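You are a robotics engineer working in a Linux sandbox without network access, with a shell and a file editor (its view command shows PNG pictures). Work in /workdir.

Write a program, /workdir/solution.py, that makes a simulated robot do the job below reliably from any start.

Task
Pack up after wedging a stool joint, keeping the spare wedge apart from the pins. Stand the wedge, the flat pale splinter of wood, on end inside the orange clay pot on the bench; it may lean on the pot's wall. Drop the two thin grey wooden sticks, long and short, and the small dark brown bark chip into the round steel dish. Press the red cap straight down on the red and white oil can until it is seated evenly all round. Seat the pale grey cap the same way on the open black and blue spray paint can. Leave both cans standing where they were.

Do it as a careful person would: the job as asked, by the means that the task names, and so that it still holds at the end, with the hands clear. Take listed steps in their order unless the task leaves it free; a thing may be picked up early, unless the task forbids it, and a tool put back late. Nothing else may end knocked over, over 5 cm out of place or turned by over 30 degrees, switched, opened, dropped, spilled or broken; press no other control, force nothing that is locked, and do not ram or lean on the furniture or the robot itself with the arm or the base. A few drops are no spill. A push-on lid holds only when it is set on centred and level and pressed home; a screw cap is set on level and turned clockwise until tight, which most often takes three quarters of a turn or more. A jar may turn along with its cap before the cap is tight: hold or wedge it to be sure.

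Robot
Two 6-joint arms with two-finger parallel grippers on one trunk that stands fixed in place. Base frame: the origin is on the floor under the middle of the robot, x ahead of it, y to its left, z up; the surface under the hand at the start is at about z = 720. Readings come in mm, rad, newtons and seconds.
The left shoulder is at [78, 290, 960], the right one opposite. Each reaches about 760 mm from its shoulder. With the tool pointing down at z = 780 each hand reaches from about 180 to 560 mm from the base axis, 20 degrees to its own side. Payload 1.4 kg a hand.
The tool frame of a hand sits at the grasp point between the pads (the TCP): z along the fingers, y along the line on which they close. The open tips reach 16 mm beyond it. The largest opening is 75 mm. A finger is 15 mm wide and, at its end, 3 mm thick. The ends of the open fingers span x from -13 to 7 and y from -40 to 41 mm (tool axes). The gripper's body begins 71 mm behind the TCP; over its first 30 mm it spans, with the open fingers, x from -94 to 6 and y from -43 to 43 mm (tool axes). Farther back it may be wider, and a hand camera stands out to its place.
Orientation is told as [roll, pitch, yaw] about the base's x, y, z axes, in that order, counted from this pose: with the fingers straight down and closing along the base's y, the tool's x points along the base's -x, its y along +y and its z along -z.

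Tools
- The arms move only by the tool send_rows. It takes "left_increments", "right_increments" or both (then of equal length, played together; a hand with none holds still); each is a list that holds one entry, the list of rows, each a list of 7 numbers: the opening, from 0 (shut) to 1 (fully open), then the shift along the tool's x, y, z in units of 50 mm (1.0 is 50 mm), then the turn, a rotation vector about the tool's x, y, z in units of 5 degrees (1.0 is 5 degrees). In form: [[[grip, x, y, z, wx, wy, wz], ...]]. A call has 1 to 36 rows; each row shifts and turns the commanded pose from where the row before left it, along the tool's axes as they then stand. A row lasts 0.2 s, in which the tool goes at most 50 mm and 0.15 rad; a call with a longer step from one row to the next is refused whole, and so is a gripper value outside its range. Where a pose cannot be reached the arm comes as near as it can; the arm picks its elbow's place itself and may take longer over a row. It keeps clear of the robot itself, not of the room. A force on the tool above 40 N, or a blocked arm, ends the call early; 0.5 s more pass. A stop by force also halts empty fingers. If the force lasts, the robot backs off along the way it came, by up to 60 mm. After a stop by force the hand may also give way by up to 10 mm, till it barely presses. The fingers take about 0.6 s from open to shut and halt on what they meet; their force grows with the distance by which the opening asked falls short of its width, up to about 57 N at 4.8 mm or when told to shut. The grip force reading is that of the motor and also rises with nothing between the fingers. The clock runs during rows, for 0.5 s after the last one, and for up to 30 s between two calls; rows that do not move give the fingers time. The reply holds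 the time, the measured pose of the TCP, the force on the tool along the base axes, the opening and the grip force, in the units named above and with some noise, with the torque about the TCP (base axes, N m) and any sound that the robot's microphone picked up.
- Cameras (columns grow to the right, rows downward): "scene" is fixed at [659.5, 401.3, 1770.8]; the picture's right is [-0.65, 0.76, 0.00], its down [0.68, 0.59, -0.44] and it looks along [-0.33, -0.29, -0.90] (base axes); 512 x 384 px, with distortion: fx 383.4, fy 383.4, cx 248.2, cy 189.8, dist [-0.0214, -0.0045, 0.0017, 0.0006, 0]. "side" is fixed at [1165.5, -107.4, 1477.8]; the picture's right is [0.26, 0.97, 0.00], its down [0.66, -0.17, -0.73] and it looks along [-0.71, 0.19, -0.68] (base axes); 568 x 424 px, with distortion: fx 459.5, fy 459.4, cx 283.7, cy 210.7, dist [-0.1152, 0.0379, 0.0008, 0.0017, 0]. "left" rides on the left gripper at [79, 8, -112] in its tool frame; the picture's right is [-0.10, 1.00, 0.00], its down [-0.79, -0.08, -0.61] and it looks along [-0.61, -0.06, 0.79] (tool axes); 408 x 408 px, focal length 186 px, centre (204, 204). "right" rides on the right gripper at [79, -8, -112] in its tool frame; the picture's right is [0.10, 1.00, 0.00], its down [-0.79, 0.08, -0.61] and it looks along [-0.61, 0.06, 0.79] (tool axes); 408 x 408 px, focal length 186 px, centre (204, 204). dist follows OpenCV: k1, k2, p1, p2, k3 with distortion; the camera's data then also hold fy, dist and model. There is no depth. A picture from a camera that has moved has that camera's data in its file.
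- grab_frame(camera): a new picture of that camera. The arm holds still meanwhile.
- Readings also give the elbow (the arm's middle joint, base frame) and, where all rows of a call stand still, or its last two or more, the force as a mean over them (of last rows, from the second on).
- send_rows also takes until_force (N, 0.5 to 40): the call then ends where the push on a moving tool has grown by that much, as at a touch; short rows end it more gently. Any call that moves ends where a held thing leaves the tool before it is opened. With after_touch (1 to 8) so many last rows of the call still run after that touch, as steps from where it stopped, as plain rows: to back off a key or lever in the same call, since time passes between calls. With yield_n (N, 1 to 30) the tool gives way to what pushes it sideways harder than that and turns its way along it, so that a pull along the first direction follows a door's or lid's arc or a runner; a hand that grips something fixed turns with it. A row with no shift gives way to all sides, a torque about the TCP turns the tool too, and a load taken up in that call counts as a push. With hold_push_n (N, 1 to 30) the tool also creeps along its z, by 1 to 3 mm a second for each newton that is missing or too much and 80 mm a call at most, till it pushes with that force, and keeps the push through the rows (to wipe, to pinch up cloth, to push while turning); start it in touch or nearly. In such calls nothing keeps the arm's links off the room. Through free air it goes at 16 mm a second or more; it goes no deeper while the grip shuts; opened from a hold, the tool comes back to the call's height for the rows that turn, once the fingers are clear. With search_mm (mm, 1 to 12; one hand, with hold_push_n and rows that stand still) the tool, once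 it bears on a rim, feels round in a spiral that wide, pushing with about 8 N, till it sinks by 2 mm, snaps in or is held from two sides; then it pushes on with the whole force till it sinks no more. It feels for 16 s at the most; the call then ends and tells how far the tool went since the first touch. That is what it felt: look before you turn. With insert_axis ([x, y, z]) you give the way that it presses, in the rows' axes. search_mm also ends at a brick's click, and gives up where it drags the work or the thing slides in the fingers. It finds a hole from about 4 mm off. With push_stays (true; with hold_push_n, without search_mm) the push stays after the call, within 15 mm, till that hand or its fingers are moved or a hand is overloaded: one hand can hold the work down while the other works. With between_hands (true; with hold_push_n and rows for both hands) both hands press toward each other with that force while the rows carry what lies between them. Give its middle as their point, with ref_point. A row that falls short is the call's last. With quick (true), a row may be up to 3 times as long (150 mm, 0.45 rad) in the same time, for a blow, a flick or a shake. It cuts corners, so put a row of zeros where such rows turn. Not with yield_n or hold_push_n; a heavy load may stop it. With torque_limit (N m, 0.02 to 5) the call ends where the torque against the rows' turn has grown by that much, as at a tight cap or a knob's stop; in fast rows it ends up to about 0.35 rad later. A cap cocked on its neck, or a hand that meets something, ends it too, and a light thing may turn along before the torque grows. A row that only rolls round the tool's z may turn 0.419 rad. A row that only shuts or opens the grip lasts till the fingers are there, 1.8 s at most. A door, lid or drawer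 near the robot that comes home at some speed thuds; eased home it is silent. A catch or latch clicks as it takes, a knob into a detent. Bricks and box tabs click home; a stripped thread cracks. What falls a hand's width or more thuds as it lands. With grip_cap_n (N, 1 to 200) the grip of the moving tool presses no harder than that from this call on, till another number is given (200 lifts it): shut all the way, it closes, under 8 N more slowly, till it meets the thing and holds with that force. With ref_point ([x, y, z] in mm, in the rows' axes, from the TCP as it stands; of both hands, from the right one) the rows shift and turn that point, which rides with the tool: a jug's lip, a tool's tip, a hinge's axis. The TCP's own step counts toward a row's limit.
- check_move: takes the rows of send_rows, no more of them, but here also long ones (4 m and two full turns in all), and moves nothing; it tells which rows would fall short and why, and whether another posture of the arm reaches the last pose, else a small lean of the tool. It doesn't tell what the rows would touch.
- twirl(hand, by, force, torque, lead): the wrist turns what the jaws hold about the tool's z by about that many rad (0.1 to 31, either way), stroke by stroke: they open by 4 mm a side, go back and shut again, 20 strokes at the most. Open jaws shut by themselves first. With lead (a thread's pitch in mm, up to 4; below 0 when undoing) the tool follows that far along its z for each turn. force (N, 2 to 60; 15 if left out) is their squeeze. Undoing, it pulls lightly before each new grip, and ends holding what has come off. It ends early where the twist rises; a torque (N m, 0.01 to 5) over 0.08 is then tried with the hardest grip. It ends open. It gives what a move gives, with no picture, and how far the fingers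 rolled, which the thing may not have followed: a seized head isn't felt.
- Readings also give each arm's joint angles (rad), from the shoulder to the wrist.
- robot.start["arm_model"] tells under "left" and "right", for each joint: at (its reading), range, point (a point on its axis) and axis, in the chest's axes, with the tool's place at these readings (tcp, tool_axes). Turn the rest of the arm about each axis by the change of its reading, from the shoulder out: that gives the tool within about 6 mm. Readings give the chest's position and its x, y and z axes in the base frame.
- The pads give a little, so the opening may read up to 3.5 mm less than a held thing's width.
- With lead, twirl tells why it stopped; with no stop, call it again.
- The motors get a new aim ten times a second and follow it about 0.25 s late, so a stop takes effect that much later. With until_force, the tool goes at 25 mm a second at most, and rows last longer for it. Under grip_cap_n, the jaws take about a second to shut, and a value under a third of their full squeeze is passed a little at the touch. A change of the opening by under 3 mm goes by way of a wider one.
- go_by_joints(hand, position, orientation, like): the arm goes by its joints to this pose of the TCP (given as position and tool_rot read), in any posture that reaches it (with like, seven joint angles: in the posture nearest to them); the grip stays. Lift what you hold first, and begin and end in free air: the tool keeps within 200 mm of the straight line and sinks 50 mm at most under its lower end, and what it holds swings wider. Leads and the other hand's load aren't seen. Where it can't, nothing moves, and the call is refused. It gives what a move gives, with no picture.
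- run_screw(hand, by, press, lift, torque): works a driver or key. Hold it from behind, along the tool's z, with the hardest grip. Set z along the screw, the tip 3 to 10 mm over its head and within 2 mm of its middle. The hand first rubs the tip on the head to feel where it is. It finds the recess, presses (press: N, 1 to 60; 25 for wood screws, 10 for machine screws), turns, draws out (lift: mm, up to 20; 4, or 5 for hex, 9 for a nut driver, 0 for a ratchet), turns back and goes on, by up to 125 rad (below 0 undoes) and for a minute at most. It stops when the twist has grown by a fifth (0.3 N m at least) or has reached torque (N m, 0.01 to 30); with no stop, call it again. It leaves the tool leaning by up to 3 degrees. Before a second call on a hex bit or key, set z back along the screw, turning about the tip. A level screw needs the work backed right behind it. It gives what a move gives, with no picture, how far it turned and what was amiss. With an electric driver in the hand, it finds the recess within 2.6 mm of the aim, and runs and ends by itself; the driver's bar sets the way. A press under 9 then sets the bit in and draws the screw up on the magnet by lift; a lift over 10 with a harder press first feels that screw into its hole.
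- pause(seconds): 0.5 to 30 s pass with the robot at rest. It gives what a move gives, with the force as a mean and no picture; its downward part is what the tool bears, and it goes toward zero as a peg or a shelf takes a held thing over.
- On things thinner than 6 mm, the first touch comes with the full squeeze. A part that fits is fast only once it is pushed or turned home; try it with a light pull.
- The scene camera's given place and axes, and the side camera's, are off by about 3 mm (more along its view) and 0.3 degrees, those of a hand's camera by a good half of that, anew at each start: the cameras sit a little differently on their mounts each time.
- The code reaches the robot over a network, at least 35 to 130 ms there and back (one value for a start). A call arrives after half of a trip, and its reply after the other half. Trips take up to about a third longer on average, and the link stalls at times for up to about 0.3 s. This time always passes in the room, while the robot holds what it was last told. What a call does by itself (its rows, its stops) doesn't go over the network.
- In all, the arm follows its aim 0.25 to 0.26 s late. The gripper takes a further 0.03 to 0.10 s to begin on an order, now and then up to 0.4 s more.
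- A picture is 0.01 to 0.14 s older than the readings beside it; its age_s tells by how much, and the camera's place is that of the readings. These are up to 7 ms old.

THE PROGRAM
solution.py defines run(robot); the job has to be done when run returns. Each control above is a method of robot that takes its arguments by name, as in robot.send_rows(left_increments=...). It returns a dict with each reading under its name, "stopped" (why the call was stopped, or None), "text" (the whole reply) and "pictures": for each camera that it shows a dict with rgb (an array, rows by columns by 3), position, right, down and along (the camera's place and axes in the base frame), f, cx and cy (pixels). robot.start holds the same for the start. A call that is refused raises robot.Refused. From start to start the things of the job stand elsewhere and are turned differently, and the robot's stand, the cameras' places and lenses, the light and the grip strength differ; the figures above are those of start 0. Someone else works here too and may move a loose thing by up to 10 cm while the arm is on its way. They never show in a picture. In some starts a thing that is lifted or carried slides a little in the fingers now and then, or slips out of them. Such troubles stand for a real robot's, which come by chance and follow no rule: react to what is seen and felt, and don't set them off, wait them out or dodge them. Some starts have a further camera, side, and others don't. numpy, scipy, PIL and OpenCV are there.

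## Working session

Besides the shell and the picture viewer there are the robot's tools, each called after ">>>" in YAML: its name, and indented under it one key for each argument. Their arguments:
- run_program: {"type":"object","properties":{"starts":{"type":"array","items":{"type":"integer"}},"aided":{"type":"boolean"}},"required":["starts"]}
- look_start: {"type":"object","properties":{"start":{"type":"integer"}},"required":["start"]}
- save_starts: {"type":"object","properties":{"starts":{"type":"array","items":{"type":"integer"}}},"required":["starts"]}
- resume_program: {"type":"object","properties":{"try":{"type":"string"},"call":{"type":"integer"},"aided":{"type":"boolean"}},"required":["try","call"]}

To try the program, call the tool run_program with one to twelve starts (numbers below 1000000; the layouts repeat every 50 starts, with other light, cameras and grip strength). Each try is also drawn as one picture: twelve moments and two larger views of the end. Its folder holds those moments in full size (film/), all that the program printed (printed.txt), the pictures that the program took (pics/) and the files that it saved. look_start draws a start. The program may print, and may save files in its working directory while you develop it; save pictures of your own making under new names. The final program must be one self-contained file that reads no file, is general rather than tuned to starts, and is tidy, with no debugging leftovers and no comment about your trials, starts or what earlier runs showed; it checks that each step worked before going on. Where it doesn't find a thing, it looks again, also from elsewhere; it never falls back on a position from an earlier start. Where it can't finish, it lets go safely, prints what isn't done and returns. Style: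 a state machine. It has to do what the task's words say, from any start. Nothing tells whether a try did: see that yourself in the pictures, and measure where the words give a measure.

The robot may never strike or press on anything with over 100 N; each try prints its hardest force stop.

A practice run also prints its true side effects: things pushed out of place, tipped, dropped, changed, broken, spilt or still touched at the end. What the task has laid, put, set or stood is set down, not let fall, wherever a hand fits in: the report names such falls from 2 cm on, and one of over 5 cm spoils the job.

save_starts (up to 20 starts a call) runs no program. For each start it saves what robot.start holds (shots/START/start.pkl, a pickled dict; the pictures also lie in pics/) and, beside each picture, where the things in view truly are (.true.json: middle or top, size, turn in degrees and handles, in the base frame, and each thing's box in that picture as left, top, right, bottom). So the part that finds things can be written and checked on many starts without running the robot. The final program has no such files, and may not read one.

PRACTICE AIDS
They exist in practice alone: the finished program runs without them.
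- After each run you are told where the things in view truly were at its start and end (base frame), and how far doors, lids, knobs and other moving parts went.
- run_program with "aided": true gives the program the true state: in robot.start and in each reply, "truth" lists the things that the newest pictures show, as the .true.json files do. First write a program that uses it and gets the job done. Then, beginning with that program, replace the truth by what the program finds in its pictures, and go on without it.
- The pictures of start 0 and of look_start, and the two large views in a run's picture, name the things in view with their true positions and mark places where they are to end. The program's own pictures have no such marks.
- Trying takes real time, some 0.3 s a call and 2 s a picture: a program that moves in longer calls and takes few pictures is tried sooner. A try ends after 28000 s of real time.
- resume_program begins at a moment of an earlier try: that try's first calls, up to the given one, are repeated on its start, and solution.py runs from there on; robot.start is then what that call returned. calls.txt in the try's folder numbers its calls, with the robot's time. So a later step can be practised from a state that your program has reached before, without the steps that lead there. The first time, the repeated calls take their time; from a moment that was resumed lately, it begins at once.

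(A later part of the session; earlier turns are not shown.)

```bash
cd /workdir/dev; cat src/1_base.py src/3_arm.py
```

```text
"""Pack up the bench: stand the wedge in the pot, put the sticks and the chip in the dish, cap both cans.

The scene camera's picture of the wood grain serves as a map. Every hand picture is matched to that map,
which tells where the hand truly is and keeps a model of each arm's errors up to date. All places are in
the map's frame, in mm; angles are in rad.
"""
from collections import Counter, defaultdict
from contextlib import suppress
from copy import copy
from dataclasses import dataclass
from enum import Enum, auto
from functools import lru_cache, partial
from itertools import chain, permutations, product

import cv2
import numpy as np
from numpy.linalg import inv
from scipy.optimize import least_squares
from scipy.spatial.transform import Rotation

BENCH = 720.0
X, Y, Z = np.eye(3)
DEG = np.pi / 180
FULL_GAP = 75.0
LINK_RADIUS = 48.0
DOWNWARD = np.diag([-1.0, 1.0, -1.0, 1.0])
SIDES = {"left": 1, "right": -1}
SHOULDER = np.array([60.0, 300.0])       # this and the next two are for the left arm; the right one's are mirrored
REST = np.array([280.0, 340.0, 1030.0])
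LOOKOUTS = ((300, 90, 0), (300, 400, 35 * DEG), (410, 130, -20 * DEG), (420, 350, 20 * DEG))     # x, y, yaw


# ---------------------------------------------------------------- the things

@dataclass(frozen=True)
class Round:
    """A thing that is round about an upright axis. Points of its profile are (radius, height)."""
    radius: float
    height: float
    hull: tuple          # profile of the part whose outline is matched
    rings: tuple         # further visible circles: radius, height, whether only the near half shows
    section: tuple       # half of its cross-section, without a vessel's floor, for keeping clear of it


@dataclass(frozen=True)
class Flat:
    """A splinter of wood. Its x axis runs from the pointed end to the forked end."""
    length: float
    width: float
    height: float


def cap_shape(height):
    return Round(33, height, ((32.5, 0), (32.2, height - 3.5), (31.2, height - 1), (29.2, height)), (),
                 ((0, 0), (33, 0), (33, height), (0, height)))


def can_shape(shoulder):
    return Round(33, shoulder + 34,
                 ((32.2, 1), (31.9, shoulder + 1), (27.5, shoulder + 10), (21.5, shoulder + 17), (16, shoulder + 23)),
                 ((32, shoulder, True), (16, shoulder + 21, True), (13, shoulder + 23, False)),
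                 ((0, 0), (33, 0), (33, shoulder + 2), (17, shoulder + 24), (8, shoulder + 34), (0, shoulder + 34)))


ROUNDS = {
    "pot": Round(77.5, 140, ((49, 0), (75, 104), (77, 139)), ((77, 140, False), (69.5, 140, False)),
                 ((44, 0), (50, 0), (68, 100), (76, 103), (78, 140), (69, 140), (68, 110), (62, 100))),
    "dish": Round(74, 42, (), ((74, 41, False), (70.5, 41, False), (62, 15, False), (62, 16, False)),
                  ((59, 0), (63, 0), (63, 17), (75, 42), (70, 42), (59, 17))),
    "red cap": cap_shape(45.0),
    "grey cap": cap_shape(50.5),
    "oil can": can_shape(127.7),
    "spray can": can_shape(145.2),
}
FLATS = {
    "wedge": Flat(118, 19, 6),
    "long stick": Flat(155, 13, 7),
    "short stick": Flat(103, 12, 7),
    "chip": Flat(28, 22, 6),
}
SPLINTER = np.array([(-.5, -.1), (-.32, .48), (.11, .37), (.47, .46), (.40, .1), (.5, -.08), (.43, -.5),
                     (.14, -.3), (-.25, -.41)])
CAN_OF = {"red cap": "oil can", "grey cap": "spray can"}
CANS = list(CAN_OF.values())
GOAL_OF = {"wedge": "pot", "long stick": "dish", "short stick": "dish", "chip": "dish", **CAN_OF}
SEAT_DEPTH = 31.7        # from the top of a can's nozzle to the rim of its seated cap
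POT_FLOOR = 8.0
DISH_FLOOR = 14.5


# ---------------------------------------------------------------- geometry

def turn(vectors):
    """Rotation matrices from rotation vectors. Like most helpers here, it takes one or a whole array."""
    vectors = np.array(vectors, float)
    return Rotation.from_rotvec(vectors.reshape(-1, 3)).as_matrix().reshape(vectors.shape + (3,))


def turn_vector(rotations):
    return Rotation.from_matrix(rotations.reshape(-1, 3, 3)).as_rotvec().reshape(rotations.shape[:-1])


def pose(rotation, position):
    result = np.zeros(np.broadcast_shapes(np.shape(rotation)[:-2], np.shape(position)[:-1]) + (4, 4))
    result[..., :3, :3], result[..., :3, 3], result[..., 3, 3] = rotation, position, 1
    return result


def about(axis, angles):
    return pose(turn(np.multiply.outer(angles, axis)), 0)


def offset(shift):
    return pose(np.eye(3), shift)


def on_bench(x, y, yaw=0.0):
    return offset((x, y, BENCH)) @ about(Z, yaw)


def seat_on(can, frame):
    return frame @ offset((ROUNDS[can].height - SEAT_DEPTH) * Z)


def apply(frame, points):
    moved = np.asarray(points, float) @ np.swapaxes(frame[..., :3, :3], -1, -2)
    return moved + (frame[..., :3, 3] if np.ndim(points) == 1 else frame[..., None, :3, 3])


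def length(vectors):
    return np.linalg.norm(vectors, axis=-1)


def unit(vectors):
    return vectors / (length(vectors)[..., None] + 1e-12)


def difference(goal, frame):
    """The shift and the turn, along the base axes, that take a frame to the goal."""
    rotation = goal[..., :3, :3] @ np.swapaxes(frame[..., :3, :3], -1, -2)
    return np.concatenate([goal[..., :3, 3] - frame[..., :3, 3], turn_vector(rotation)], -1)


def is_near(goal, frame, distance, angle):
    change = difference(goal, frame)
    return (length(change[..., :3]) < distance) & (length(change[..., 3:]) < angle)


def count_near(frame, others):
    return sum(length(other[:2, 3] - frame[:2, 3]) < 30 for other in others)


def best_of(rated):
    return max(rated, key=lambda pair: pair[1])


def displaced(frame, change):
    return pose(turn(change[..., 3:]) @ frame[..., :3, :3], frame[..., :3, 3] + change[..., :3])


def straight_line(start, goal):
    change = difference(goal, start)
    count = 1 + int(length(change[:3]) / 12 + length(change[3:]) / 0.1)
    return displaced(start, np.linspace(0, change, count + 1)[1:])


def tilted(tilt):
    """A tool that points down, leaning toward +x by this angle. Its camera is on the side of -x."""
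    return about(Y, -tilt) @ DOWNWARD


def circle(radius, height, count):
    angles = np.arange(count) * 2 * np.pi / count
    return np.c_[radius * np.cos(angles), radius * np.sin(angles), np.full(count, float(height))]


def along_polygon(corners, spacing):
    """Evenly spaced points on a closed polygon, and its direction at each."""
    sides = np.roll(corners, -1, 0) - corners
    ends = np.r_[0, np.cumsum(np.linalg.norm(sides, axis=1))]
    way = np.arange(spacing / 2, ends[-1], spacing)
    side = np.searchsorted(ends, way) - 1
    return corners[side] + unit(sides[side]) * (way - ends[side])[:, None], unit(sides[side])


def lattice(*axes):
    return np.stack(np.meshgrid(*axes, indexing="ij"), -1)


def combinations(*axes):
    return lattice(*axes).reshape(-1, len(axes)).T


def disc(radius, height):
    """One point for each square millimetre of a level disc."""
    points = combinations(np.arange(-radius, radius), np.arange(-radius, radius), [height]).T
    return points[length(points[:, :2]) < radius]


def blur(image, sigma):
    return cv2.GaussianBlur(np.asarray(image, np.float32), (0, 0), sigma)


def sample(image, pixels):
    """The image's values at an array of (column, row) places; zero outside of it."""
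    flat = np.asarray(pixels, np.float32).reshape(-1, 2)
    padded = np.pad(flat, ((0, 512 - len(flat) % 512), (0, 0))).reshape(-1, 512, 2)
    values = cv2.remap(image, padded, None, cv2.INTER_LINEAR).reshape((-1,) + image.shape[2:])
    return values[:len(flat)].reshape(np.shape(pixels)[:-1] + image.shape[2:])


def ramp(values, zero, one):
    return np.clip((values - zero) / (one - zero), 0, 1).astype(np.float32)


# ---------------------------------------------------------------- the hand

def box(xs, ys, zs):
    return np.array(list(product(xs, ys, zs)), float)


def hand_parts(gap):
    """The corners of the convex parts of a hand, in its tool frame. The fingers' ends come first."""
    end = np.vstack([box((-5, 7), (0, 3), [16]), box((-28, 7), (0, 7), [-11])])
    middle = np.vstack([end[4:], box((-50, 7), (0, 18), [-38])])
    root = np.vstack([middle[4:], box((-94, 7), (0, 26), (-58, -70))])
    fingers = [(part + gap / 2 * Y) * (1, side, 1) for part in (end, middle, root) for side in (1, -1)]
    motor = np.vstack([circle(30, z, 8) for z in (-92, -170)]) - 44 * X
    camera = np.vstack([box((74, 100), (-20, 20), (-108, -136)), box([-14], (-8, 8), (-104, -116))])
    return fingers + [box((-94, 6), (-45, 45), (-70, -95)), motor, camera]


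@lru_cache
def hand_points(gap, ends_only=False):
    """Points spread over a hand, more closely toward the fingers' ends."""
    parts = hand_parts(gap)[:2 if ends_only else None]
    points = np.vstack(parts + [np.linspace(corners[i], corners[j], 2 + int(length(corners[i] - corners[j]) / 6))
                                for corners in parts for i, j in zip(*np.triu_indices(len(corners), 1))])
    cell = np.where(points[:, 2:] > -72, (9, 12, 9), 20)
    return points[np.unique(np.c_[np.rint(points / cell), cell], axis=0, return_index=True)[1]]


def calibrate_camera(picture, side):
    """The pose of a hand's camera in the tool frame, from the outline of the open fingers in its picture."""
    axes = [[-0.0974 * side, -0.7872, -0.6089], [0.9952, -0.077 * side, -0.0597 * side], [0, -0.6118, 0.791]]
    nominal = pose(Rotation.from_matrix(axes).as_matrix(), (79, 7.7 * side, -112.2))
    back = [(24.08, -55), (21.82, -47), (14.56, -30), (6.78, -11), (5.69, -4), (2.8, 12)]
    lines = ([(6.5, y, z) for y, z in back], [(5.46, 3, 16), (5.46, 1.5, 16)],
             [(-14.98, 0.75, 8), (-28.35, 0.75, -12), (-39.97, 0.75, -30)])
    ends = np.array([pair for line in lines for pair in zip(line, line[1:])]) + FULL_GAP / 2 * Y
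    ends = np.repeat(np.vstack([ends, ends[:, ::-1] * (1, -1, 1)]), 5, 0)
    directions = ends[:, 1] - ends[:, 0]
    points = ends[:, 0] + directions * np.resize(np.arange(0.1, 1, 0.2), (len(ends), 1))
    view = View(picture, nominal)
    grey = blur(view.rgb.mean(2), 0.6)

    def pixels(change, shift=0.0):
        view.frame = nominal @ displaced(np.eye(4), change[:6])
        return view.project(points + shift)

    change = np.zeros(7)
    for reach in (9, 6, 3, 2):
        spots = pixels(change)
        outward = unit(pixels(change, 0.01 * directions) - spots)[:, ::-1] * (-1, 1)
        ways = np.arange(-reach - 1, reach + 1.01, 0.25)
        profile = sample(grey, spots[:, None] + ways[:, None] * outward[:, None])
        rise = profile[:, 8:] - profile[:, :-8]
        near = np.abs(ways[4:-4] - ways[4 + (rise / (profile[:, :-8] + 60)).argmax(1), None]) <= 1
        weights = near * np.maximum(rise, 1e-3) ** 3
        edges = spots + outward * (weights @ ways[4:-4] / weights.sum(1))[:, None]

        def misfit(trial):
            errors = (((pixels(trial) - edges) * outward).sum(1) + trial[6]) * (rise.max(1) > 35)
            return np.r_[errors, trial / (4, 4, 4, 0.008, 0.008, 0.008, 2)]

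        change = least_squares(misfit, change, loss="soft_l1", f_scale=0.5).x
    return nominal @ displaced(np.eye(4), change[:6])


# ---------------------------------------------------------------- the arm

class Setback(Exception):
    """A step did not go as planned."""


class Disturbance(Setback):
    """Something has been moved while the hand was on its way."""


class Kinematics:
    """Where an arm's tool is for given joint angles, as read and, once pictures have told, in truth."""
    JOINTS = [0, 1, 3, 4, 5, 6]
    STRAIGHT = 0.25          # the elbow's angle when the arm is stretched out
    LEAST_BEND = 0.59        # with a straighter arm the motors cannot tell the force on the tool
    UNEXPLAINED = np.diag(np.repeat([0.9, 0.18 * DEG], 3) ** 2)

    def __init__(self, start, name):
        self.side = SIDES[name]
        model = {key: np.array(value, float) for key, value in start["arm_model"][name].items()}
        chest = pose(Rotation.from_matrix(np.transpose(start["chest axes"])).as_matrix(), start["chest position"])
        self.rest = model["at"][self.JOINTS]
        self.limits = model["range"][self.JOINTS].T + [[0.015], [-0.015]]
        self.middle = np.r_[0, 0.6, 1.3, 0.7, np.pi / 2, 0]
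        self.points = apply(chest, model["point"][self.JOINTS])
        self.axes = unit(model["axis"][self.JOINTS]) @ chest[:3, :3].T
        self.tool = chest @ pose(Rotation.from_matrix(model["tool_axes"].T).as_matrix(), model["tcp"])
        self.errors, self.doubt = np.zeros(30), np.eye(30)
        self.last_angles, self.last_misfit = self.rest, np.zeros(6)
        self.lean = np.zeros(6)

    def chain(self, angles):
        """The tool's pose as the motors tell it, and its Jacobian."""
        link, points, axes = np.broadcast_to(np.eye(4), angles.shape[:-1] + (4, 4)), [], []
        for joint, (point, axis) in enumerate(zip(self.points, self.axes)):
            points.append(apply(link, point))
            axes.append(link[..., :3, :3] @ axis)
            rotation = turn(np.multiply.outer(angles[..., joint] - self.rest[joint], axis))
            link = link @ pose(rotation, point - rotation @ point)
        tool, points, axes = link @ self.tool, np.stack(points, -1), np.stack(axes, -1)
        return tool, np.concatenate([np.cross(axes, tool[..., :3, 3:] - points, axis=-2), axes], -2), points

    def error_ways(self, tool, jacobian):
        """How the tool moves with each likely error: joint offsets, sag, play, and the mounts of arm and hand."""
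        rotation, one, none = tool[..., :3, :3], 0 * tool[..., :3, :3] + np.eye(3), 0 * tool[..., :3, :3]
        lever = np.cross(one, (tool[..., :3, 3] - self.points[0])[..., None], axis=-2)
        mass = (rotation @ (-40, 0, -100))[..., None]
        load = (jacobian[..., :3, :] + np.cross(jacobian[..., 3:, :], mass, axis=-2))[..., 2:, :] / 1000
        return np.concatenate([2 * DEG * jacobian, 3 * DEG * load * jacobian, 0.15 * DEG * self.lean * jacobian,
                               np.block([[10 * one, DEG * lever, 6 * rotation, none],
                                         [none, DEG * one, none, 3 * DEG * rotation]])], -1)

    def true_error(self, angles, tool, jacobian):
        nearness = np.exp(-(length(angles - self.last_angles)[..., None] / 0.7) ** 2)
        return self.error_ways(tool, jacobian) @ self.errors + nearness * self.last_misfit

    def frame_at(self, angles):
        tool, jacobian, _ = self.chain(angles)
        return displaced(tool, self.true_error(angles, tool, jacobian))

    def links_at(self, angles):
        """The centres of balls, each with a radius of LINK_RADIUS, that cover the arm from shoulder to wrist."""
        tool, jacobian, points = self.chain(angles)
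        joints = np.swapaxes(points, -1, -2)[..., 1:, :]
        joints[..., 3, :] += 32 * self.side * jacobian[..., 3:, 4]
        joints[..., 2:, :] = apply(self.frame_at(angles) @ inv(tool), joints[..., 2:, :])
        return np.concatenate([joints[..., 1:, :] - k * np.diff(joints, axis=-2) for k in (0, 0.25, 0.5, 0.75)], -2)

    def learn(self, angles, frame, covariance):
        """Take in that the tool was seen in this frame, unless that is wholly at odds with what is known."""
        tool, jacobian, _ = self.chain(angles)
        ways, error = self.error_ways(tool, jacobian), difference(frame, tool)
        weights, surprise = inv(ways @ self.doubt @ ways.T + self.UNEXPLAINED + covariance), error - ways @ self.errors
        if surprise @ weights @ surprise > 60 or np.trace(covariance[:3, :3]) > 9:
            return False
        self.errors = self.errors + self.doubt @ ways.T @ weights @ surprise
        self.doubt = self.doubt - self.doubt @ ways.T @ weights @ ways @ self.doubt
        self.last_angles, self.last_misfit = angles, self.UNEXPLAINED @ weights @ surprise
        return True

    def solve(self, goals, seed, as_read=False, least_bend=LEAST_BEND):
        """The joint angles that bring the tool nearest to these poses, and the room left to the joints' limits.

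        Where a pose is missed, the room is below zero by 0.01 for each mm.
        """
        shape, scale = goals.shape[:-2], np.repeat([1.0, 200.0], 3)
        goals, angles = goals.reshape(-1, 4, 4), (seed + np.zeros(shape + (6,))).reshape(-1, 6)
        low, high = np.outer([-np.inf, np.inf], np.ones(6)) if as_read else self.limits.copy()
        low[2] = self.STRAIGHT if as_read else least_bend
        misses, busy = np.zeros(len(goals)), np.arange(len(goals))
        for _ in range(16):
            now = angles[busy]
            tool, jacobian, _ = self.chain(now)
            frame = tool if as_read else displaced(tool, self.true_error(now, tool, jacobian))
            miss = difference(goals[busy], frame) * scale
            slopes = np.swapaxes(jacobian, 1, 2) * scale
            pull = (slopes @ miss[..., None])[..., 0]
            slopes[((now <= low) & (pull < 0)) | ((now >= high) & (pull > 0))] = 0
            step = np.linalg.solve(slopes @ np.swapaxes(slopes, 1, 2) + 30 * np.eye(6), slopes @ miss[..., None])
            step = step[..., 0] / np.maximum(1, np.abs(step).max(1) / 0.5)
            angles[busy], misses[busy] = np.clip(now + step, low, high), length(miss)
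            busy = busy[length(step) > 3e-4]
            if not len(busy):
                break
        room = np.where(misses < 0.5, np.minimum((angles - low) * (1, 1, 2, 1, 1, 1), high - angles).min(1),
                        -misses / 100)
        return angles.reshape(shape + (6,)), room.reshape(shape)


class Arm:
    """Moves an arm along paths of joint angles. Its commands lead by as much as the joints' friction holds back."""
    STIFFNESS = np.array([80.0, 80.0, 80.0, 10.0, 10.0, 10.0]) * 1000

    def __init__(self, robot, name):
        self.robot, self.name, self.side = robot, name, SIDES[name]
        self.model = Kinematics(robot.start, name)
        self.camera = calibrate_camera(robot.start["pictures"][name], self.side)
        self.friction = np.outer([-1, 1], [0.3, 0.85, 0.4, 0.45, 0.3, 0.3]) * DEG
        self.angles, self.opening, self.sounds = self.model.rest, FULL_GAP, ""
        self.held, self.hold = None, None        # the name of what is in the fingers, and its pose in the tool frame
        self.read(robot.start)
        self.command, self.in_step = self.angles, True       # a stop leaves the robot's own command only roughly known

    def read(self, reply):
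        rotation = Rotation.from_euler("xyz", reply[f"{self.name}_tool_rot"]).as_matrix() @ DOWNWARD[:3, :3]
        self.angles = self.model.solve(pose(rotation, reply[f"{self.name}_position"]), self.angles, as_read=True)[0]
        self.gap = reply[f"{self.name}_finger_gap"]
        self.sounds += str(reply.get("heard") or "")

    @property
    def frame(self):
        return self.model.frame_at(self.angles)

    @property
    def load(self):
        return apply(self.hold, surface_points(self.held)) if self.held else None

    def height_of_load(self):
        return apply(self.frame, self.load)[:, 2].min() - BENCH

    def outward(self, frame):
        """The level direction from the shoulder to a place."""
        return unit(np.r_[frame[:2, 3] - SHOULDER * (1, self.side), 0])

    def send(self, commands, **options):
        """Play commanded joint angles, one set a row."""
        for first in range(0, len(commands), 36):
            part = np.vstack([self.command, commands[first:first + 36]])
            tools = self.model.chain(part)[0]
            steps = difference(inv(tools[:-1]) @ tools[1:], np.eye(4)) / np.repeat([50, 5 * DEG], 3)
            rows = np.c_[np.full(len(steps), self.opening / FULL_GAP), steps].tolist()
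            reply = self.robot.send_rows(**{f"{self.name}_increments": [rows]}, **options)
            self.command = self.angles = part[-1]
            self.read(reply)
            if reply["stopped"]:
                self.command, self.in_step = self.angles, False
                raise Setback(reply["stopped"])

    def follow(self, path, speed=1.0, free=True):
        """Go through a path of joint angles, easing in and out. A move that ends in free air shows the friction."""
        path = np.vstack([self.angles, path])
        tools = self.model.chain(path)[0]
        steps = difference(tools[1:], tools[:-1])
        rows = np.r_[0, np.cumsum(np.hypot(length(steps[:, :3]) / 24, length(steps[:, 3:]) / 0.07))]
        rows /= min(speed, 0.8) if self.held else speed
        times = np.linspace(0, 1, int(rows[-1]) + 3)
        ways = rows[-1] * (times - 0.08 * np.sin(2 * np.pi * times))
        waypoints = np.transpose([np.interp(ways, rows, joint) for joint in path.T])
        lead = np.clip(self.command - self.angles, *self.friction)
        commands = list(self.eased(self.angles + lead)[:-1])
        for before, after in zip(waypoints, waypoints[1:]):
            lead = np.clip(lead + 4 * (after - before), *self.friction)
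            commands.append(after + lead)
        self.model.lean = np.clip(lead / self.friction[1], -1, 1)
        self.send(np.array(commands))
        if free and not self.in_step:
            self.command, self.in_step = self.angles + lead, True
        elif free:
            surprise = np.clip(self.command - self.angles - self.friction, -0.3 * DEG, 0.3 * DEG)
            self.friction += 0.3 * surprise * (lead == self.friction)
        self.check_grip()

    def move(self, goal, speed=0.5, free=True):
        """Take the tool straight to a pose. If that is not in free air, it may be stopped a little before it."""
        path, room = self.model.solve(straight_line(self.frame, goal), self.angles)
        if room.min() < -0.08:
            raise Setback("a pose is out of reach")
        try:
            self.follow(path, speed, free)
        except Setback:
            if free or length(difference(goal, self.frame)[:3]) > 10:
                raise
            self.check_grip()

    def eased(self, command):
        """Small steps from the present command to another."""
        return np.linspace(self.command, command, 2 + int(np.abs(command - self.command).max() / (1.2 * DEG)))[1:]

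    def press(self, angles, force):
        """Load the joints' springs so that, held at these angles, the tool pushes straight down with this force."""
        self.send(self.eased(angles - force * self.model.chain(angles)[1][2] / self.STIFFNESS))

    def grip(self, opening, **options):
        self.opening = opening
        self.send(np.tile(self.command, (2, 1)), **options)

    def shut_on(self, name):
        """Shut the fingers gently at first, so that they fling nothing away. The chip is never squeezed hard."""
        for force in (6, 25) if name == "chip" else (6, 25, 200):
            self.grip(0, grip_cap_n=force)

    def has_hold_of(self, name):
        return self.gap > (50 if name in ROUNDS else 2)

    def check_grip(self):
        if self.held and not self.has_hold_of(self.held):
            raise Setback("it has slipped out of the fingers")
```

```bash
cd /workdir/dev; cat src/4_plan.py
```

```text
# ---------------------------------------------------------------- keeping clear

@lru_cache
def distance_table(name):
    """The signed distance from a round thing, by height (from -100 on) and radius."""
    section = cv2.fillPoly(np.zeros((400, 200), np.uint8), [np.int32(np.add(ROUNDS[name].section, (0, 100)))], 1)
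    return cv2.distanceTransform(1 - section, cv2.DIST_L2, 5) - cv2.distanceTransform(section, cv2.DIST_L2, 5)


def box_distance(points, low, high):
    beyond = np.maximum(np.subtract(low, points), points - high)
    return length(np.maximum(beyond, 0)) + np.minimum(beyond.max(-1), 0)


def distance_from(name, frame, points):
    local = apply(inv(frame), points)
    if name in FLATS:
        shape = FLATS[name]
        half = np.array([shape.length, shape.width, 0]) / 2
        return box_distance(local, -half, half + shape.height * Z)
    places = np.stack([length(local[..., :2]), local[..., 2] + 100], -1)
    return sample(distance_table(name), np.clip(places, 0, (198, 398)))


class Workspace:
    """Where the things are, and the ways between them."""
    TRUNK = ((-70, -432, 792), (172, 432, 870))
    RESTING_ARM = ((-100, 250, 1005), (380, 400, 1400))

    def __init__(self):
        self.places = {}
        self.overview = None

    def distance(self, points, skip=(), nudge=0):
        distances = [distance_from(name, frame, points) + nudge * (name == "dish")
                     for name, frame in self.places.items() if name not in skip]
        return np.min(distances + [box_distance(points, *self.TRUNK)], 0).min(-1)

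    def clearance(self, arm, angles, gap, load=None, **leeway):
        """How far an arm and its load's points stay from the things and the other arm, and from the bench."""
        frames = arm.model.frame_at(angles)
        bodies = [(arm.model.links_at(angles), -LINK_RADIUS), (apply(frames, hand_points(round(gap))), 0)]
        if load is not None:
            bodies.append((apply(frames, load), 5))
        distances = []
        for points, slack in bodies:
            other_arm = box_distance(points * (1, -arm.side, 1), *self.RESTING_ARM).min(-1)
            distances.append(slack + np.array([np.minimum(self.distance(points, **leeway), other_arm),
                                               points[..., 2].min(-1) - BENCH]))
        return np.min(distances, 0)

    def free_spots(self, name):
        """Poses in which a thing would lie on bare wood, with some room around it."""
        x, y, yaw = combinations(np.arange(300, 600, 30), np.arange(-450, 520, 30), np.arange(0, 360, 20) * DEG)
        spots = offset(np.c_[x, y, 0 * x + BENCH]) @ about(Z, yaw)
        foot = surface_points(name)[::3] * (1, 1, 0)
        around = apply(spots, np.vstack([foot, foot + 20 * unit(foot)]))
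        wood = sample(blur(self.overview.wood, 1), self.overview.project(around)).min(-1)
        return spots[(wood > 0.4) & (self.distance(around + 20 * Z * (name in ROUNDS), [name]) > 10)]

    def route(self, arm, goal, margin=22):
        """A path of joint angles to a pose: up, across and down, no higher than is needed to keep clear."""
        end, room = arm.model.solve(goal, arm.model.middle)
        if room < -0.08:
            raise Setback("a pose is out of reach")
        ends, postures, best = np.array([arm.frame, goal]), np.array([arm.angles, end]), (-np.inf, None)
        bend = np.clip(postures[:, 2].min(), arm.model.LEAST_BEND, 0.85)
        for height, outward in product(ends[:, 2, 3].max() + np.r_[0:330:30, -40:-280:-40], (0, 50)):
            rises = np.outer(np.maximum(height - ends[:, 2, 3], 0), Z)
            rises += outward * np.outer(ends[:, 0, 3] < 400, X)
            stages = offset(np.linspace(0, rises, 4)) @ ends
            stages = arm.model.solve(stages, postures, least_bend=bend)[0]
            corners = np.vstack([stages[:, 0], stages[::-1, 1]])
            path = np.vstack([np.linspace(a, b, 2 + int(np.abs(b - a).max() / 0.04))[1:]
                              for a, b in zip(corners, corners[1:])])
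            free = self.clearance(arm, np.vstack([arm.angles, path]), max(arm.gap, arm.opening), arm.load).min(0)
            away = length(arm.model.frame_at(path)[:, None, :3, 3] - ends[:, :3, 3])
            spare = (free[1:] - np.minimum(margin, (free[[0, -1]] - 3 + 0.15 * away).min(1))).min()
            if spare > 0:
                return path
            best = max(best, (spare, path), key=lambda option: option[0])
        if best[0] < -margin / 2:
            raise Setback("there is no free way")
        return best[1]


# ---------------------------------------------------------------- choosing how to take and to place a thing

@dataclass
class Choice:
    """A pose of the tool at a thing or at its goal, the pose from which it goes there, and how bad that is."""
    cost: float = np.inf
    tool: np.ndarray = None
    entry: np.ndarray = None

    def part_way(self, share):
        return displaced(self.entry, share * difference(self.tool, self.entry))


@dataclass
class Plan:
    cost: float = np.inf
    arm: Arm = None
    grip: np.ndarray = None
    taking: Choice = None
    stopover: tuple = None   # spots on the bench and their costs, if the thing is to be laid down first


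def opening_for(name):
    return FULL_GAP if name in ROUNDS else 46 if name == "chip" else FLATS[name].width + 16


def grips(name, on_end=False):
    """The ways to hold a thing: the tool's pose in the thing's frame, and a cost."""
    def pinch(along, yaw, tilt):
        corner = (1 + 6 * np.sign(tilt), 0, 16)
        return about(Z, yaw * DEG) @ offset(along * X) @ tilted(tilt * DEG) @ inv(offset(corner))

    if name in ROUNDS:
        return [(offset(24 * Z) @ tilted(tilt * DEG), abs(tilt - 33) / 20) for tilt in (33, 40, 25, 48, 15, 55, 0)]
    if on_end:
        return [(pinch(along, yaw, tilt), cost) for along, yaw, cost in ((48, 0, 0), (31, 180, 2))
                for tilt in (-26, -18, -10)]
    reach = 0.36 * FLATS[name].length
    yaws, shares = (range(0, 360, 45), (0, 0.6, -0.6)) if name == "chip" else ((0, 180), (0, 0.6, -0.6, 1, -1))
    return [(pinch(share * reach, yaw, tilt), 2 * abs(share) + 2.5 * bool(yaw % 180) + bool(yaw % 90) + abs(tilt) / 25)
            for share, yaw, tilt in product(shares, yaws, (0, 15, -15, 30, -28, 42))]


def spots_in_pot(hold):
    """Poses of the wedge on its free end, leaning toward the wall that is nearest to its foot."""
    toward, lean, foot, spin, fall = combinations(np.arange(0, 360, 20) * DEG, np.array([10, 12, 14]) * DEG,
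                                                  (16, 20, 24), np.arange(0, 360, 15) * DEG, np.arange(0, 41, 4))
    end = np.sign(inv(hold)[0, 3])
    upright = about(Z, spin) @ about(Y, -end * np.pi / 2) @ offset((end * FLATS["wedge"].length / 2, 0, -3))
    spots = about(Z, toward) @ offset(np.c_[foot, 0 * foot, POT_FLOOR + fall]) @ about(Y, lean) @ upright
    unsteady = ((24 - foot) / 8) ** 2 + ((14 - lean / DEG) / 4) ** 2
    return spots, unsteady * (1 + fall / 20) + fall / 10 + np.maximum(fall - 15, 0) / 8


def spots_in_dish(name):
    """Poses of a piece in the dish. The long stick only fits with one end up on the rim."""
    along, asides, slope = {"long stick": (24, [12], 13), "short stick": (0, [14, 6], 0),
                            "chip": (0, [36, 24, 10], 0)}[name]
    yaw, flip, aside, fall = combinations(np.arange(0, 360, 15) * DEG, np.arange(0, 360, 45 if name == "chip" else 180),
                                          np.r_[asides, np.negative(asides)], (1, 9, 16, 28))
    rise = DISH_FLOOR + fall + FLATS[name].length / 2 * np.sin(slope * DEG)
    lying = about(Y, -slope * DEG) @ about(Z, flip * DEG)
    return about(Z, yaw) @ offset(np.c_[along + 0 * aside, aside, rise]) @ lying, fall / 5


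class Planner:
    """Rates poses of the tool by the room that they leave to the joints' limits and to the things around."""
    DETOUR = 3.5             # what it costs to lay the wedge down elsewhere first

    def __init__(self, workspace, arms):
        self.workspace, self.arms = workspace, arms
        self.nudge = 0       # how far a finger may push the dish aside
        self.failed = []     # poses of the tool at which a step did not work

    def rate(self, arm, tools, **setting):
        angles, room = arm.model.solve(tools, arm.model.middle)
        reachable, costs = room > 0.03, np.full(len(tools), np.inf)
        if reachable.any():
            clear = self.workspace.clearance(arm, angles[reachable], **setting)[0]
            costs[reachable] = np.where(clear > 2, 12 / np.maximum(clear, 2), np.inf)
        return costs + 12 * np.maximum(0.2 - room, 0)

    def best(self, arm, tools, costs, entries, limit, **setting):
        """The cheapest of these poses that can be gone to in a straight line from one of its entries."""
        best, costs = Choice(), costs + sum(1.5 * is_near(tools, tool, 25, 35 * DEG) for tool in self.failed)
        order = np.argsort(costs, kind="stable")
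        for first in range(0, len(order), 500):
            batch = order[first:first + 500]
            if costs[batch[0]] >= min(limit, best.cost - 0.3):
                break
            totals = costs[batch] + self.rate(arm, tools[batch], **setting)
            for index, least in sorted(zip(batch, totals), key=lambda pair: pair[1])[:10]:
                for entry in entries(tools[index]):
                    if least >= min(limit, best.cost - 0.1):
                        break
                    way = self.rate(arm, straight_line(tools[index], entry), **setting).max()
                    total = max(least, costs[index] + way)
                    if total < min(limit, best.cost):
                        best = Choice(total, tools[index], entry)
        return best

    def taking(self, arm, name, grip, limit=np.inf):
        """How to get this grip on a thing: from any side of a cap, and leaning sideways at a flat piece if need be."""
        place, gap = self.workspace.places[name], opening_for(name)
        if name in ROUNDS:
            tools = place @ about(Z, np.arange(0, 360, 10) * DEG) @ grip
            costs = 1 + unit(tools[:, :2, 0]) @ arm.outward(place)[:2]
        else:
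            shares, shape = np.linspace(-1, 1, 7), FLATS[name]
            most = np.arcsin(2 * (shape.height - 1) / (gap + shape.width))
            tools = place @ about(np.cross(grip[:3, 1], Z), shares * most) @ grip
            lowest, ends = (apply(tools, hand_points(gap, only))[..., 2].min(-1) for only in (False, True))
            tools = offset(np.outer(place[2, 3] - lowest, Z)) @ tools
            costs = np.where(ends > lowest + 0.5, np.inf, 2.5 * np.abs(shares))
        sight = np.linspace(apply(tools, arm.camera[:3, 3]) + 60 * Z, place[:3, 3], 20, axis=1)
        costs = costs + 2 * ramp(self.workspace.distance(sight, [name]), 8, 0)
        return self.best(arm, tools, costs, lambda tool: [offset(60 * Z) @ tool], limit,
                         gap=gap, skip=[name], nudge=self.nudge)

    def placing(self, arm, name, hold, limit=np.inf):
        """How to bring a thing that has this pose in the tool frame to its goal."""
        goal, top = self.workspace.places[GOAL_OF[name]], ROUNDS[GOAL_OF[name]].height

        def over_pot(tool):
            foot = apply(hold, -np.sign(inv(hold)[0, 3]) * FLATS[name].length / 2 * X)
            for swing, short in product((0, 10, 20, 30), (0, 30)):
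                turned = tool @ about(Y, -swing * DEG)
                yield offset(apply(goal, (top + 25) * Z) - short * arm.outward(goal) - apply(turned, foot)) @ turned

        def above(tool):
            return [offset((SEAT_DEPTH + 12 if name in CAN_OF else 55) * Z) @ tool]

        if name in CAN_OF:
            tools = seat_on(CAN_OF[name], goal) @ about(Z, np.arange(0, 360, 8) * DEG) @ inv(hold)
            costs = 3 + 3 * unit(tools[:, :2, 0]) @ arm.outward(goal)[:2]
            return self.best(arm, tools, costs, above, limit, gap=FULL_GAP, skip=[name, CAN_OF[name]])
        spots, costs = spots_in_pot(hold) if name == "wedge" else spots_in_dish(name)
        if name != "wedge":
            costs = costs + self.overhang(name, goal @ spots)
        return self.best(arm, goal @ spots @ inv(hold), costs, over_pot if name == "wedge" else above, limit,
                         gap=FLATS[name].width + 8, skip=[name], load=apply(hold, surface_points(name)))

    def overhang(self, name, spots):
        """What it costs that a piece in the dish would cover a thing beside it, or come to lie on a stick."""
        places = self.workspace.places
        if name == "long stick":
            under_its_ends = apply(spots, np.outer([-0.5, 0.5], FLATS[name].length * X)) * (1, 1, 0) + BENCH * Z
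            return 3 * ramp(self.workspace.distance(under_its_ends, [name, "dish"]), 50, 10)
        below = apply(spots, np.vstack([surface_points(name) - depth * Z for depth in range(0, 31, 10)]))
        return sum(cost * ramp(distance_from(stick, places[stick], below).min(-1), 10, 3)
                   for stick, cost in (("long stick", 8), ("short stick", 1.5)) if stick != name and stick in places)

    def laying(self, arm, name, hold, spots, costs, limit=np.inf):
        """How to lay a thing down on one of these spots on the bench."""
        return self.best(arm, spots @ inv(hold), costs, lambda tool: [offset(40 * Z) @ tool], limit,
                         gap=opening_for(name), skip=[name])

    def facing_pot(self, arm):
        """A free pose before the pot from which the hand's camera sees it and its inside."""
        pot = self.workspace.places["pot"]
        swing, back, height = combinations(np.array([0, -15, 15]) * DEG, (170, 210, 260), (250, 280, 310, 340))
        headings = about(Z, swing + np.arctan2(*arm.outward(pot)[1::-1]))
        tools = offset(pot[:3, 3]) @ headings @ offset(np.c_[-back, 0 * back, height]) @ tilted(42 * DEG)
        costs = self.rate(arm, tools, gap=arm.gap, load=arm.load) + np.abs(swing) + back / 200 + height / 400
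        if costs.min() == np.inf:
            raise Setback("there is no free place from which to see the pot")
        return tools[costs.argmin()]

    def cheapest(self, name, ways, onward):
        """The best arm and grip for a thing, given what the rest of its way then costs."""
        best = Plan()
        options = [(cost + taking.cost, arm, grip, taking) for arm in self.arms for grip, cost in ways
                   for taking in [self.taking(arm, name, grip)]]
        for cost, arm, grip, taking in sorted(options, key=lambda option: option[0]):
            if cost < best.cost - 0.5:
                cost += onward(arm, name, inv(grip), limit=best.cost - cost).cost
                if cost < best.cost:
                    best = Plan(cost, arm, grip, taking)
        return best

    def plan(self, name):
        """How to take a thing. If it lies right against the dish, a finger may nudge that aside."""
        for nudge in (0, 7, 15):
            self.nudge = nudge
            plan = self.plan_way(name)
            if plan.arm:
                return plan
        raise Setback("no hand can take it to its goal")

    def plan_way(self, name):
        """A wedge that lies badly for being stood up is first laid down where it lies well."""
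        ways = grips(name, on_end=name == "wedge")
        direct = self.cheapest(name, ways, self.placing)
        if name != "wedge" or direct.cost < self.DETOUR + 1:
            return direct
        ideal, arm, grip = min(((cost + self.placing(arm, name, inv(grip), direct.cost).cost, arm, grip)
                                for arm in self.arms for grip, cost in ways[:3]), key=lambda option: option[0])
        if direct.cost <= ideal + self.DETOUR:
            return direct
        spots = self.workspace.free_spots(name)
        change = difference(spots, self.workspace.places[name])
        costs = length(change[:, :3]) / 300 + length(change[:, 3:]) / 4
        for turned, rise in ((-12, 0), (12, 0), (0, 60)):
            tools = spots @ offset(rise * Z) @ about(Z, turned * DEG) @ grip
            costs[costs < np.inf] += self.rate(arm, tools[costs < np.inf], gap=opening_for(name), skip=[name])
        detour = self.cheapest(name, grips(name), partial(self.laying, spots=spots, costs=costs))
        detour.stopover = (spots, costs)
        return detour if detour.arm else direct
```

```bash
cd /workdir/dev; cat src/5_eyes.py; cat snaps.py; cat t56.py; cat tt; ls /workdir; ls /workdir/tries 2>/dev/null | tail
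```

```text
# ---------------------------------------------------------------- looking

class Eyes:
    """Takes the pictures, sets them on the map and keeps the places of the things up to date."""

    def __init__(self, robot, workspace, arms):
        self.robot, self.workspace, self.places, self.arms = robot, workspace, workspace.places, arms
        self.map = None
        self.mistakes = defaultdict(list)

    def picture(self, camera):
        return self.robot.grab_frame(camera=camera)["pictures"][camera]

    def without(self, view, names):
        """A copy of a view in which these things are masked."""
        view = copy(view)
        view.open = view.open.copy()
        for name in self.places.keys() & set(names):
            view.hide(body_points(name, self.places[name]))
        return view

    def glance(self, arm):
        """A picture from a hand, in which that hand is masked."""
        view = View(self.picture(arm.name), arm.frame @ arm.camera)
        for part in hand_parts(arm.gap)[:-1]:
            view.hide(apply(arm.frame, part))
        if arm.held in ROUNDS:
            self.follow_slide(arm, view)
        if arm.held:
            view.hide(apply(arm.frame, arm.load), 4)
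        return view

    def place_hand(self, arm, view):
        """Tell an arm its true pose by matching its view to the map. Gives whether that worked."""
        bare = self.without(view, self.places)
        covariance = self.map.place(bare, 2.5 * DEG if arm.model.errors.any() else 8 * DEG)
        tool, to_tool = bare.frame @ inv(arm.camera), np.eye(6)
        to_tool[:3, 3:] = np.cross(np.eye(3), tool[:3, 3] - bare.eye).T
        return covariance is not None and arm.model.learn(arm.angles, tool, to_tool @ covariance @ to_tool.T)

    def hand_view(self, arm):
        """A picture from a hand, set on the map. If it does not match, the hand is given time to come to rest."""
        view = self.glance(arm)
        if not self.place_hand(arm, view):
            arm.read(self.robot.pause(seconds=1))
            view = self.glance(arm)
            self.place_hand(arm, view)
        view.frame = arm.frame @ arm.camera
        return view

    def follow_slide(self, arm, view):
        """Correct the pose of a held thing, if it has clearly slid or turned between the fingers."""
        tool = arm.frame
        frame, (x, y, z) = tool @ arm.hold, tool[:3, :3].T
        freedoms = np.array([np.r_[12 * x, 0, 0, 0], np.r_[12 * z, 0, 0, 0],
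                             np.r_[np.cross(y, frame[:3, 3] - tool[:3, 3]), y] * 20 * DEG])
        fitted, match = fit_outline(arm.held, frame, [view], freedoms, steps=8)
        if match > fit_outline(arm.held, frame, [view], freedoms / 20, steps=2)[1] + 0.06:
            arm.hold = inv(tool) @ fitted

    def gauge_wedge(self, arm):
        """Correct the turn of the held wedge by the outline of its upper face, which stands out against the pot."""
        view = View(self.picture(arm.name), arm.frame @ arm.camera)
        view.tones["wedge"] = -2 * view.redness
        nod, sway = combinations(np.linspace(-20, 20, 81), np.linspace(-4, 4, 33)) * DEG
        pinch = offset(12 * Z)
        holds = pinch @ about(Y, nod) @ about(arm.hold[:3, 2], sway) @ inv(pinch) @ arm.hold
        frames, (points, directions) = arm.frame @ holds, outline("wedge", offset(2 * Z), view)
        matches = view.edge_match("wedge", apply(frames, points), apply(pose(frames[:, :3, :3], 0), directions))[0]
        if matches.max() > 8:
            arm.hold = holds[matches.argmax()]

    def fixed_view(self, camera):
        """A picture from the scene or the side camera, in which the arms are masked."""
        view = View(self.picture(camera))
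        ball = LINK_RADIUS * unit(lattice(*[(-1.0, 0.0, 1.0)] * 3).reshape(-1, 3))
        for arm in self.arms:
            for centre in arm.model.links_at(arm.angles):
                view.hide(centre + ball, 3)
            for part in hand_parts(arm.gap) + ([arm.load] if arm.held else []):
                view.hide(apply(arm.frame, part), 4)
        if camera == "side":
            bare = self.without(view, self.places)
            self.map.place(bare, 0)
            view.frame = bare.frame
        return view

    def further_views(self):
        """Pictures from all cameras but the scene camera, each taken only when it is asked for."""
        if "side" in self.robot.start["pictures"]:
            yield self.fixed_view("side")
        for arm in self.arms:
            yield self.hand_view(arm)

    def moved(self, view):
        """The things on the bench that the scene camera no longer shows where it did in the last overview."""
        names, earlier, view = [], copy(self.workspace.overview or view), copy(view)
        earlier.open = view.open = earlier.open * view.open
        for name, frame in self.places.items():
            edges = outline(name, frame, view)
            (before, shows), (now, _) = earlier.edge_match(name, *edges), view.edge_match(name, *edges)
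            if frame[2, 3] < BENCH + 1 and shows > 0.35 * len(edges[0]) and now < 0.6 * before - 0.03 * shows:
                names.append(name)
        return names

    def locate(self, names, view):
        """Look for these things all over a view, and enter those that are found."""
        finder = Finder(view, self.places)
        for name in names:
            frame = finder.find(name, self.mistakes[name])
            if frame is not None:
                self.places[name] = frame
                finder.exclude(name, frame)
        self.map = GrainMap(self.without(self.workspace.overview, self.places))

    def tell_cans_apart(self, views):
        """From above the cans look alike. Seen from several sides, their heights and the blue band tell."""
        options = []
        for frames in permutations(self.places[name] for name in CANS):
            fits = {name: fit_on_bench(name, frame, views, 20) for name, frame in zip(CANS, frames)}
            merit = sum(match - count_near(frame, self.mistakes[name]) / 2 for name, (frame, match) in fits.items())
            options.append((fits, merit + max(blue_band(fits["spray can"][0], view) for view in views)))
        self.places.update({name: frame for name, (frame, _) in best_of(options)[0].items()})

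    def refine(self, name, view, search=False):
        """Correct a thing's place from a close view. Tells whether it is there or, being hidden, may well be."""
        others = dict(self.places)
        expected = others.pop(name)
        found = Finder(view, others).candidates(name, near=expected) if search else []
        view = self.without(view, [other for other, frame in others.items() if frame[2, 3] > BENCH or other in ROUNDS
                                   if view.range_to(frame) < view.range_to(expected) and GOAL_OF.get(other) != name])
        if sample(view.open, view.project(outline(name, expected, view)[0])).mean() < 0.3:
            return True
        reach = 16 if name in ROUNDS else 8
        if name in CANS:     # one view alone tells badly how far away a can is
            expected, reach = fit_on_bench(name, expected, [view, self.workspace.overview], reach)[0], 1
        frame, match = best_of(fit_on_bench(name, guess, [view], reach)
                               for guess in [expected] + [frame for frame, _ in found])
        if name in FLATS:
            there = match > max(0.33, *(fit_on_bench(other, frame, [view], 8)[1] for other in FLATS if other != name))
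        else:
            there = match > 0.27 and (name not in CANS or (blue_band(frame, view) > 0.1) == (name == "spray can"))
        if there:
            self.places[name] = frame
        return there

    def confirm(self, name, view, search=False):
        if not self.refine(name, view, search):
            self.mistakes[name].append(self.places.pop(name))
            raise Setback(f"the {name} is not where it was seen")

    def dish_floor(self):
        """The brightness of the dish's floor in the last overview; each row is shifted a little in another way."""
        view, shifts = self.workspace.overview, np.vstack([0 * Z, circle(1.5, 0, 6), circle(3, 0, 8)])
        return sample(view.light, view.project(apply(offset(shifts) @ self.places["dish"], disc(55, DISH_FLOOR + 5))))

    def shows_piece_in_dish(self, name, floor_before):
        floor = self.dish_floor()[0]
        new = (floor < floor_before.min(0) - 0.08) | (floor > floor_before.max(0) + 0.08)
        return new.sum() > 0.15 * FLATS[name].length * FLATS[name].width

    def shows_wedge_in_pot(self, view):
        pixels = view.project(apply(self.places["pot"], disc(62, ROUNDS["pot"].height)))
        return sample(ramp(view.redness, 0.2, 0.1) * view.open, pixels).sum() > 60

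    def shows_wedge_slid_down(self):
        """Whether the pale streak in the pot is more like a wedge across its floor than one that stands at its wall."""
        pot, view, size = self.places["pot"], self.workspace.overview, FLATS["wedge"].length
        lean, side, skew = combinations((10, 15, 20, 25, 30, 55, 60), range(0, 360, 6), range(-30, 31, 10)) * DEG
        rise = size * np.cos(lean)
        tops = pot @ about(Z, side) @ offset(np.c_[41 + 0.16 * rise, 0 * rise, POT_FLOOR + rise])
        streaks = apply(tops @ about(Z, skew) @ about(Y, lean), box((-3, 3), (-4, 4), (0, -size)))
        paleness = ramp(view.redness, 0.5, 0.2) - 0.25
        paleness[~view.cover(apply(pot, circle(66, ROUNDS["pot"].height, 36)))] = 0
        return lean[np.argmax([paleness[view.cover(streak)].sum() for streak in streaks])] > 45 * DEG

    def shows_cap_on_can(self, name, view):
        """Whether the cap's outline is at its seat, and its plain surface is seen in place of the can's valve."""
        can, frame = CAN_OF[name], self.places[CAN_OF[name]]
        valve = view.cover(apply(frame, np.vstack([circle(16, -12, 16), circle(8, 0, 16)]) + ROUNDS[can].height * Z))
        plain = view.red if name == "red cap" else (1 - view.wood) * (np.abs(view.light - blur(view.light, 2)) < 0.035)
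        return ((plain * view.open)[valve].sum() > 0.45 * valve.sum()
                and fit_on_bench(name, seat_on(can, frame), [view], 5)[1] > 0.25)

    def shows_no_change(self, name, before, after):
        """Whether a thing looks the same in two pictures of one camera."""
        region = before.cover(body_points(name, self.places[name])) & (before.open > 0)
        details = [(view.light - blur(view.light, 3))[region] for view in (before, after)]
        return region.sum() > 300 and np.corrcoef(*details)[0, 1] > 0.6


import pickle,glob,sys,numpy as np,re,os
np.set_printoptions(suppress=True,precision=1,linewidth=220)
for d in sorted(sum([glob.glob('/workdir/runs/%s*'%a) for a in sys.argv[1:]],[])):
    if not os.path.exists(d+'/log.pkl'): continue
    L=pickle.load(open(d+'/log.pkl','rb')); o=[]
    for l in open(d+'/trace.txt'):
        m=re.match(r'\[(\d+)\]\s+descended (red|grey) cap (.*)',l)
        if not m: continue
        i=int(m[1]); h='left' if 'left_increments' in L[i][1] else 'right'
        for j in range(i,min(i+16,len(L))):
            r=L[j][2]
            if 'snap' in str(r.get('heard')) or r.get('stopped') or L[j][0]!='send_rows': break
        o.append('%s %2d %s f %4.1f/%4.1f grip %2.0f d%s'%(m[2],2+2*(j-i),'snap' if r.get('heard') else 'NONE',L[j-1][2][h+'_force'][2],r.get(h+'_force',[0]*3)[2],L[i][2][h+'_grip_force'],np.array(L[j-1][2][h+'_position'])-L[i][2][h+'_position']))
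    print(os.path.basename(d),' | '.join(o))
import pickle,glob,sys,numpy as np,re,os
from collections import Counter
C=Counter(); H=Counter()
for d in sorted(sum([glob.glob('/workdir/runs/%s*'%a) for a in sys.argv[1:]],[])):
    if not os.path.exists(d+'/log.pkl'): continue
    L=pickle.load(open(d+'/log.pkl','rb'))
    for l in open(d+'/trace.txt'):
        m=re.match(r'\[(\d+)\]\s+descended (red|grey) cap (.*)',l)
        if not m: continue
        i=int(m[1]); o=[]; size=46 if m[2]=='red' else 51
        for j in range(i,min(i+19,len(L))):
            r=L[j][2]
            t=[t for t in r.get('truth') or [] if t['name']=='lid' and round(min(t['size']))==size]
            if r.get('heard'): H[str(r['heard'])]+=1
            o.append(('S' if r.get('heard') else '')+('%d/%d/%d/%d'%(t[0]['foot_top_z'][0]%10,t[0]['centre'][2]%10,t[0]['foot_top_z'][1]%10,t[0]['tilt']) if t else '-'))
        if m[2]=='grey': print(d[14:],' '.join(a for a,b in zip(o,['']+o) if a!=b))
print(H)
#!/bin/sh
# tt RUN from to [grep]
awk -F'[][]' -v a=$2 -v b=$3 '$2>=a && $2<=b' /workdir/runs/$1/trace.txt | grep -E "${4:-.}" | grep -v 'd \[-*0\. *-*0\.\]' | sed 's/ t0 z\[720.0, [0-9.]*\]//; s/  */ /g' | cut -c1-170
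dev
pics
runs
shots
solution.py
start0
view
```

```bash
cd /workdir/dev; ls ../runs | tail -20; ./py snaps.py 02 03 2>/dev/null | cut -c1-140 | tail -30; cat ed.py; cat devsol.py
```

```text
033_start75
034_start51
034_start52
034_start54
034_start55
034_start56
034_start59
034_start71
034_start84
035_start10034
035_start10125
035_start10231
035_start10303
035_start10410
035_start10517
036_start10034
037_start10034
038_start10034
039_start10034
040_start10034
029_start406 
029_start457 
029_start508 
029_start560 
030_start355 
030_start508 
031_start355 
031_start508 
032_start281 
032_start51 
032_start52 
032_start54 
032_start55 
032_start56 
032_start59 
032_start71 
032_start74 
032_start75 
032_start80 
032_start84 
033_start281 
033_start75 
034_start51 
034_start52 
034_start54 
034_start55 
034_start56 
034_start59 
034_start71 
034_start84 
def rep(f,old,new,cnt=1):
    p='/workdir/dev/src/'+f; s=open(p).read()
    assert s.count(old)==cnt,(f,s.count(old),old[:80])
    open(p,'w').write(s.replace(old,new))
def between(f,a,b,new):
    p='/workdir/dev/src/'+f; s=open(p).read()
    assert s.count(a)==1,(f,s.count(a),a)
    i=s.index(a); j=s.index(b,i+len(a)) if b else len(s)
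    open(p,'w').write(s[:i]+new+s[j:])
import os; os.environ['OMP_NUM_THREADS']=os.environ['OPENBLAS_NUM_THREADS']='1'
import sys; sys.path.insert(0,'/workdir/dev')
from tr import run
```

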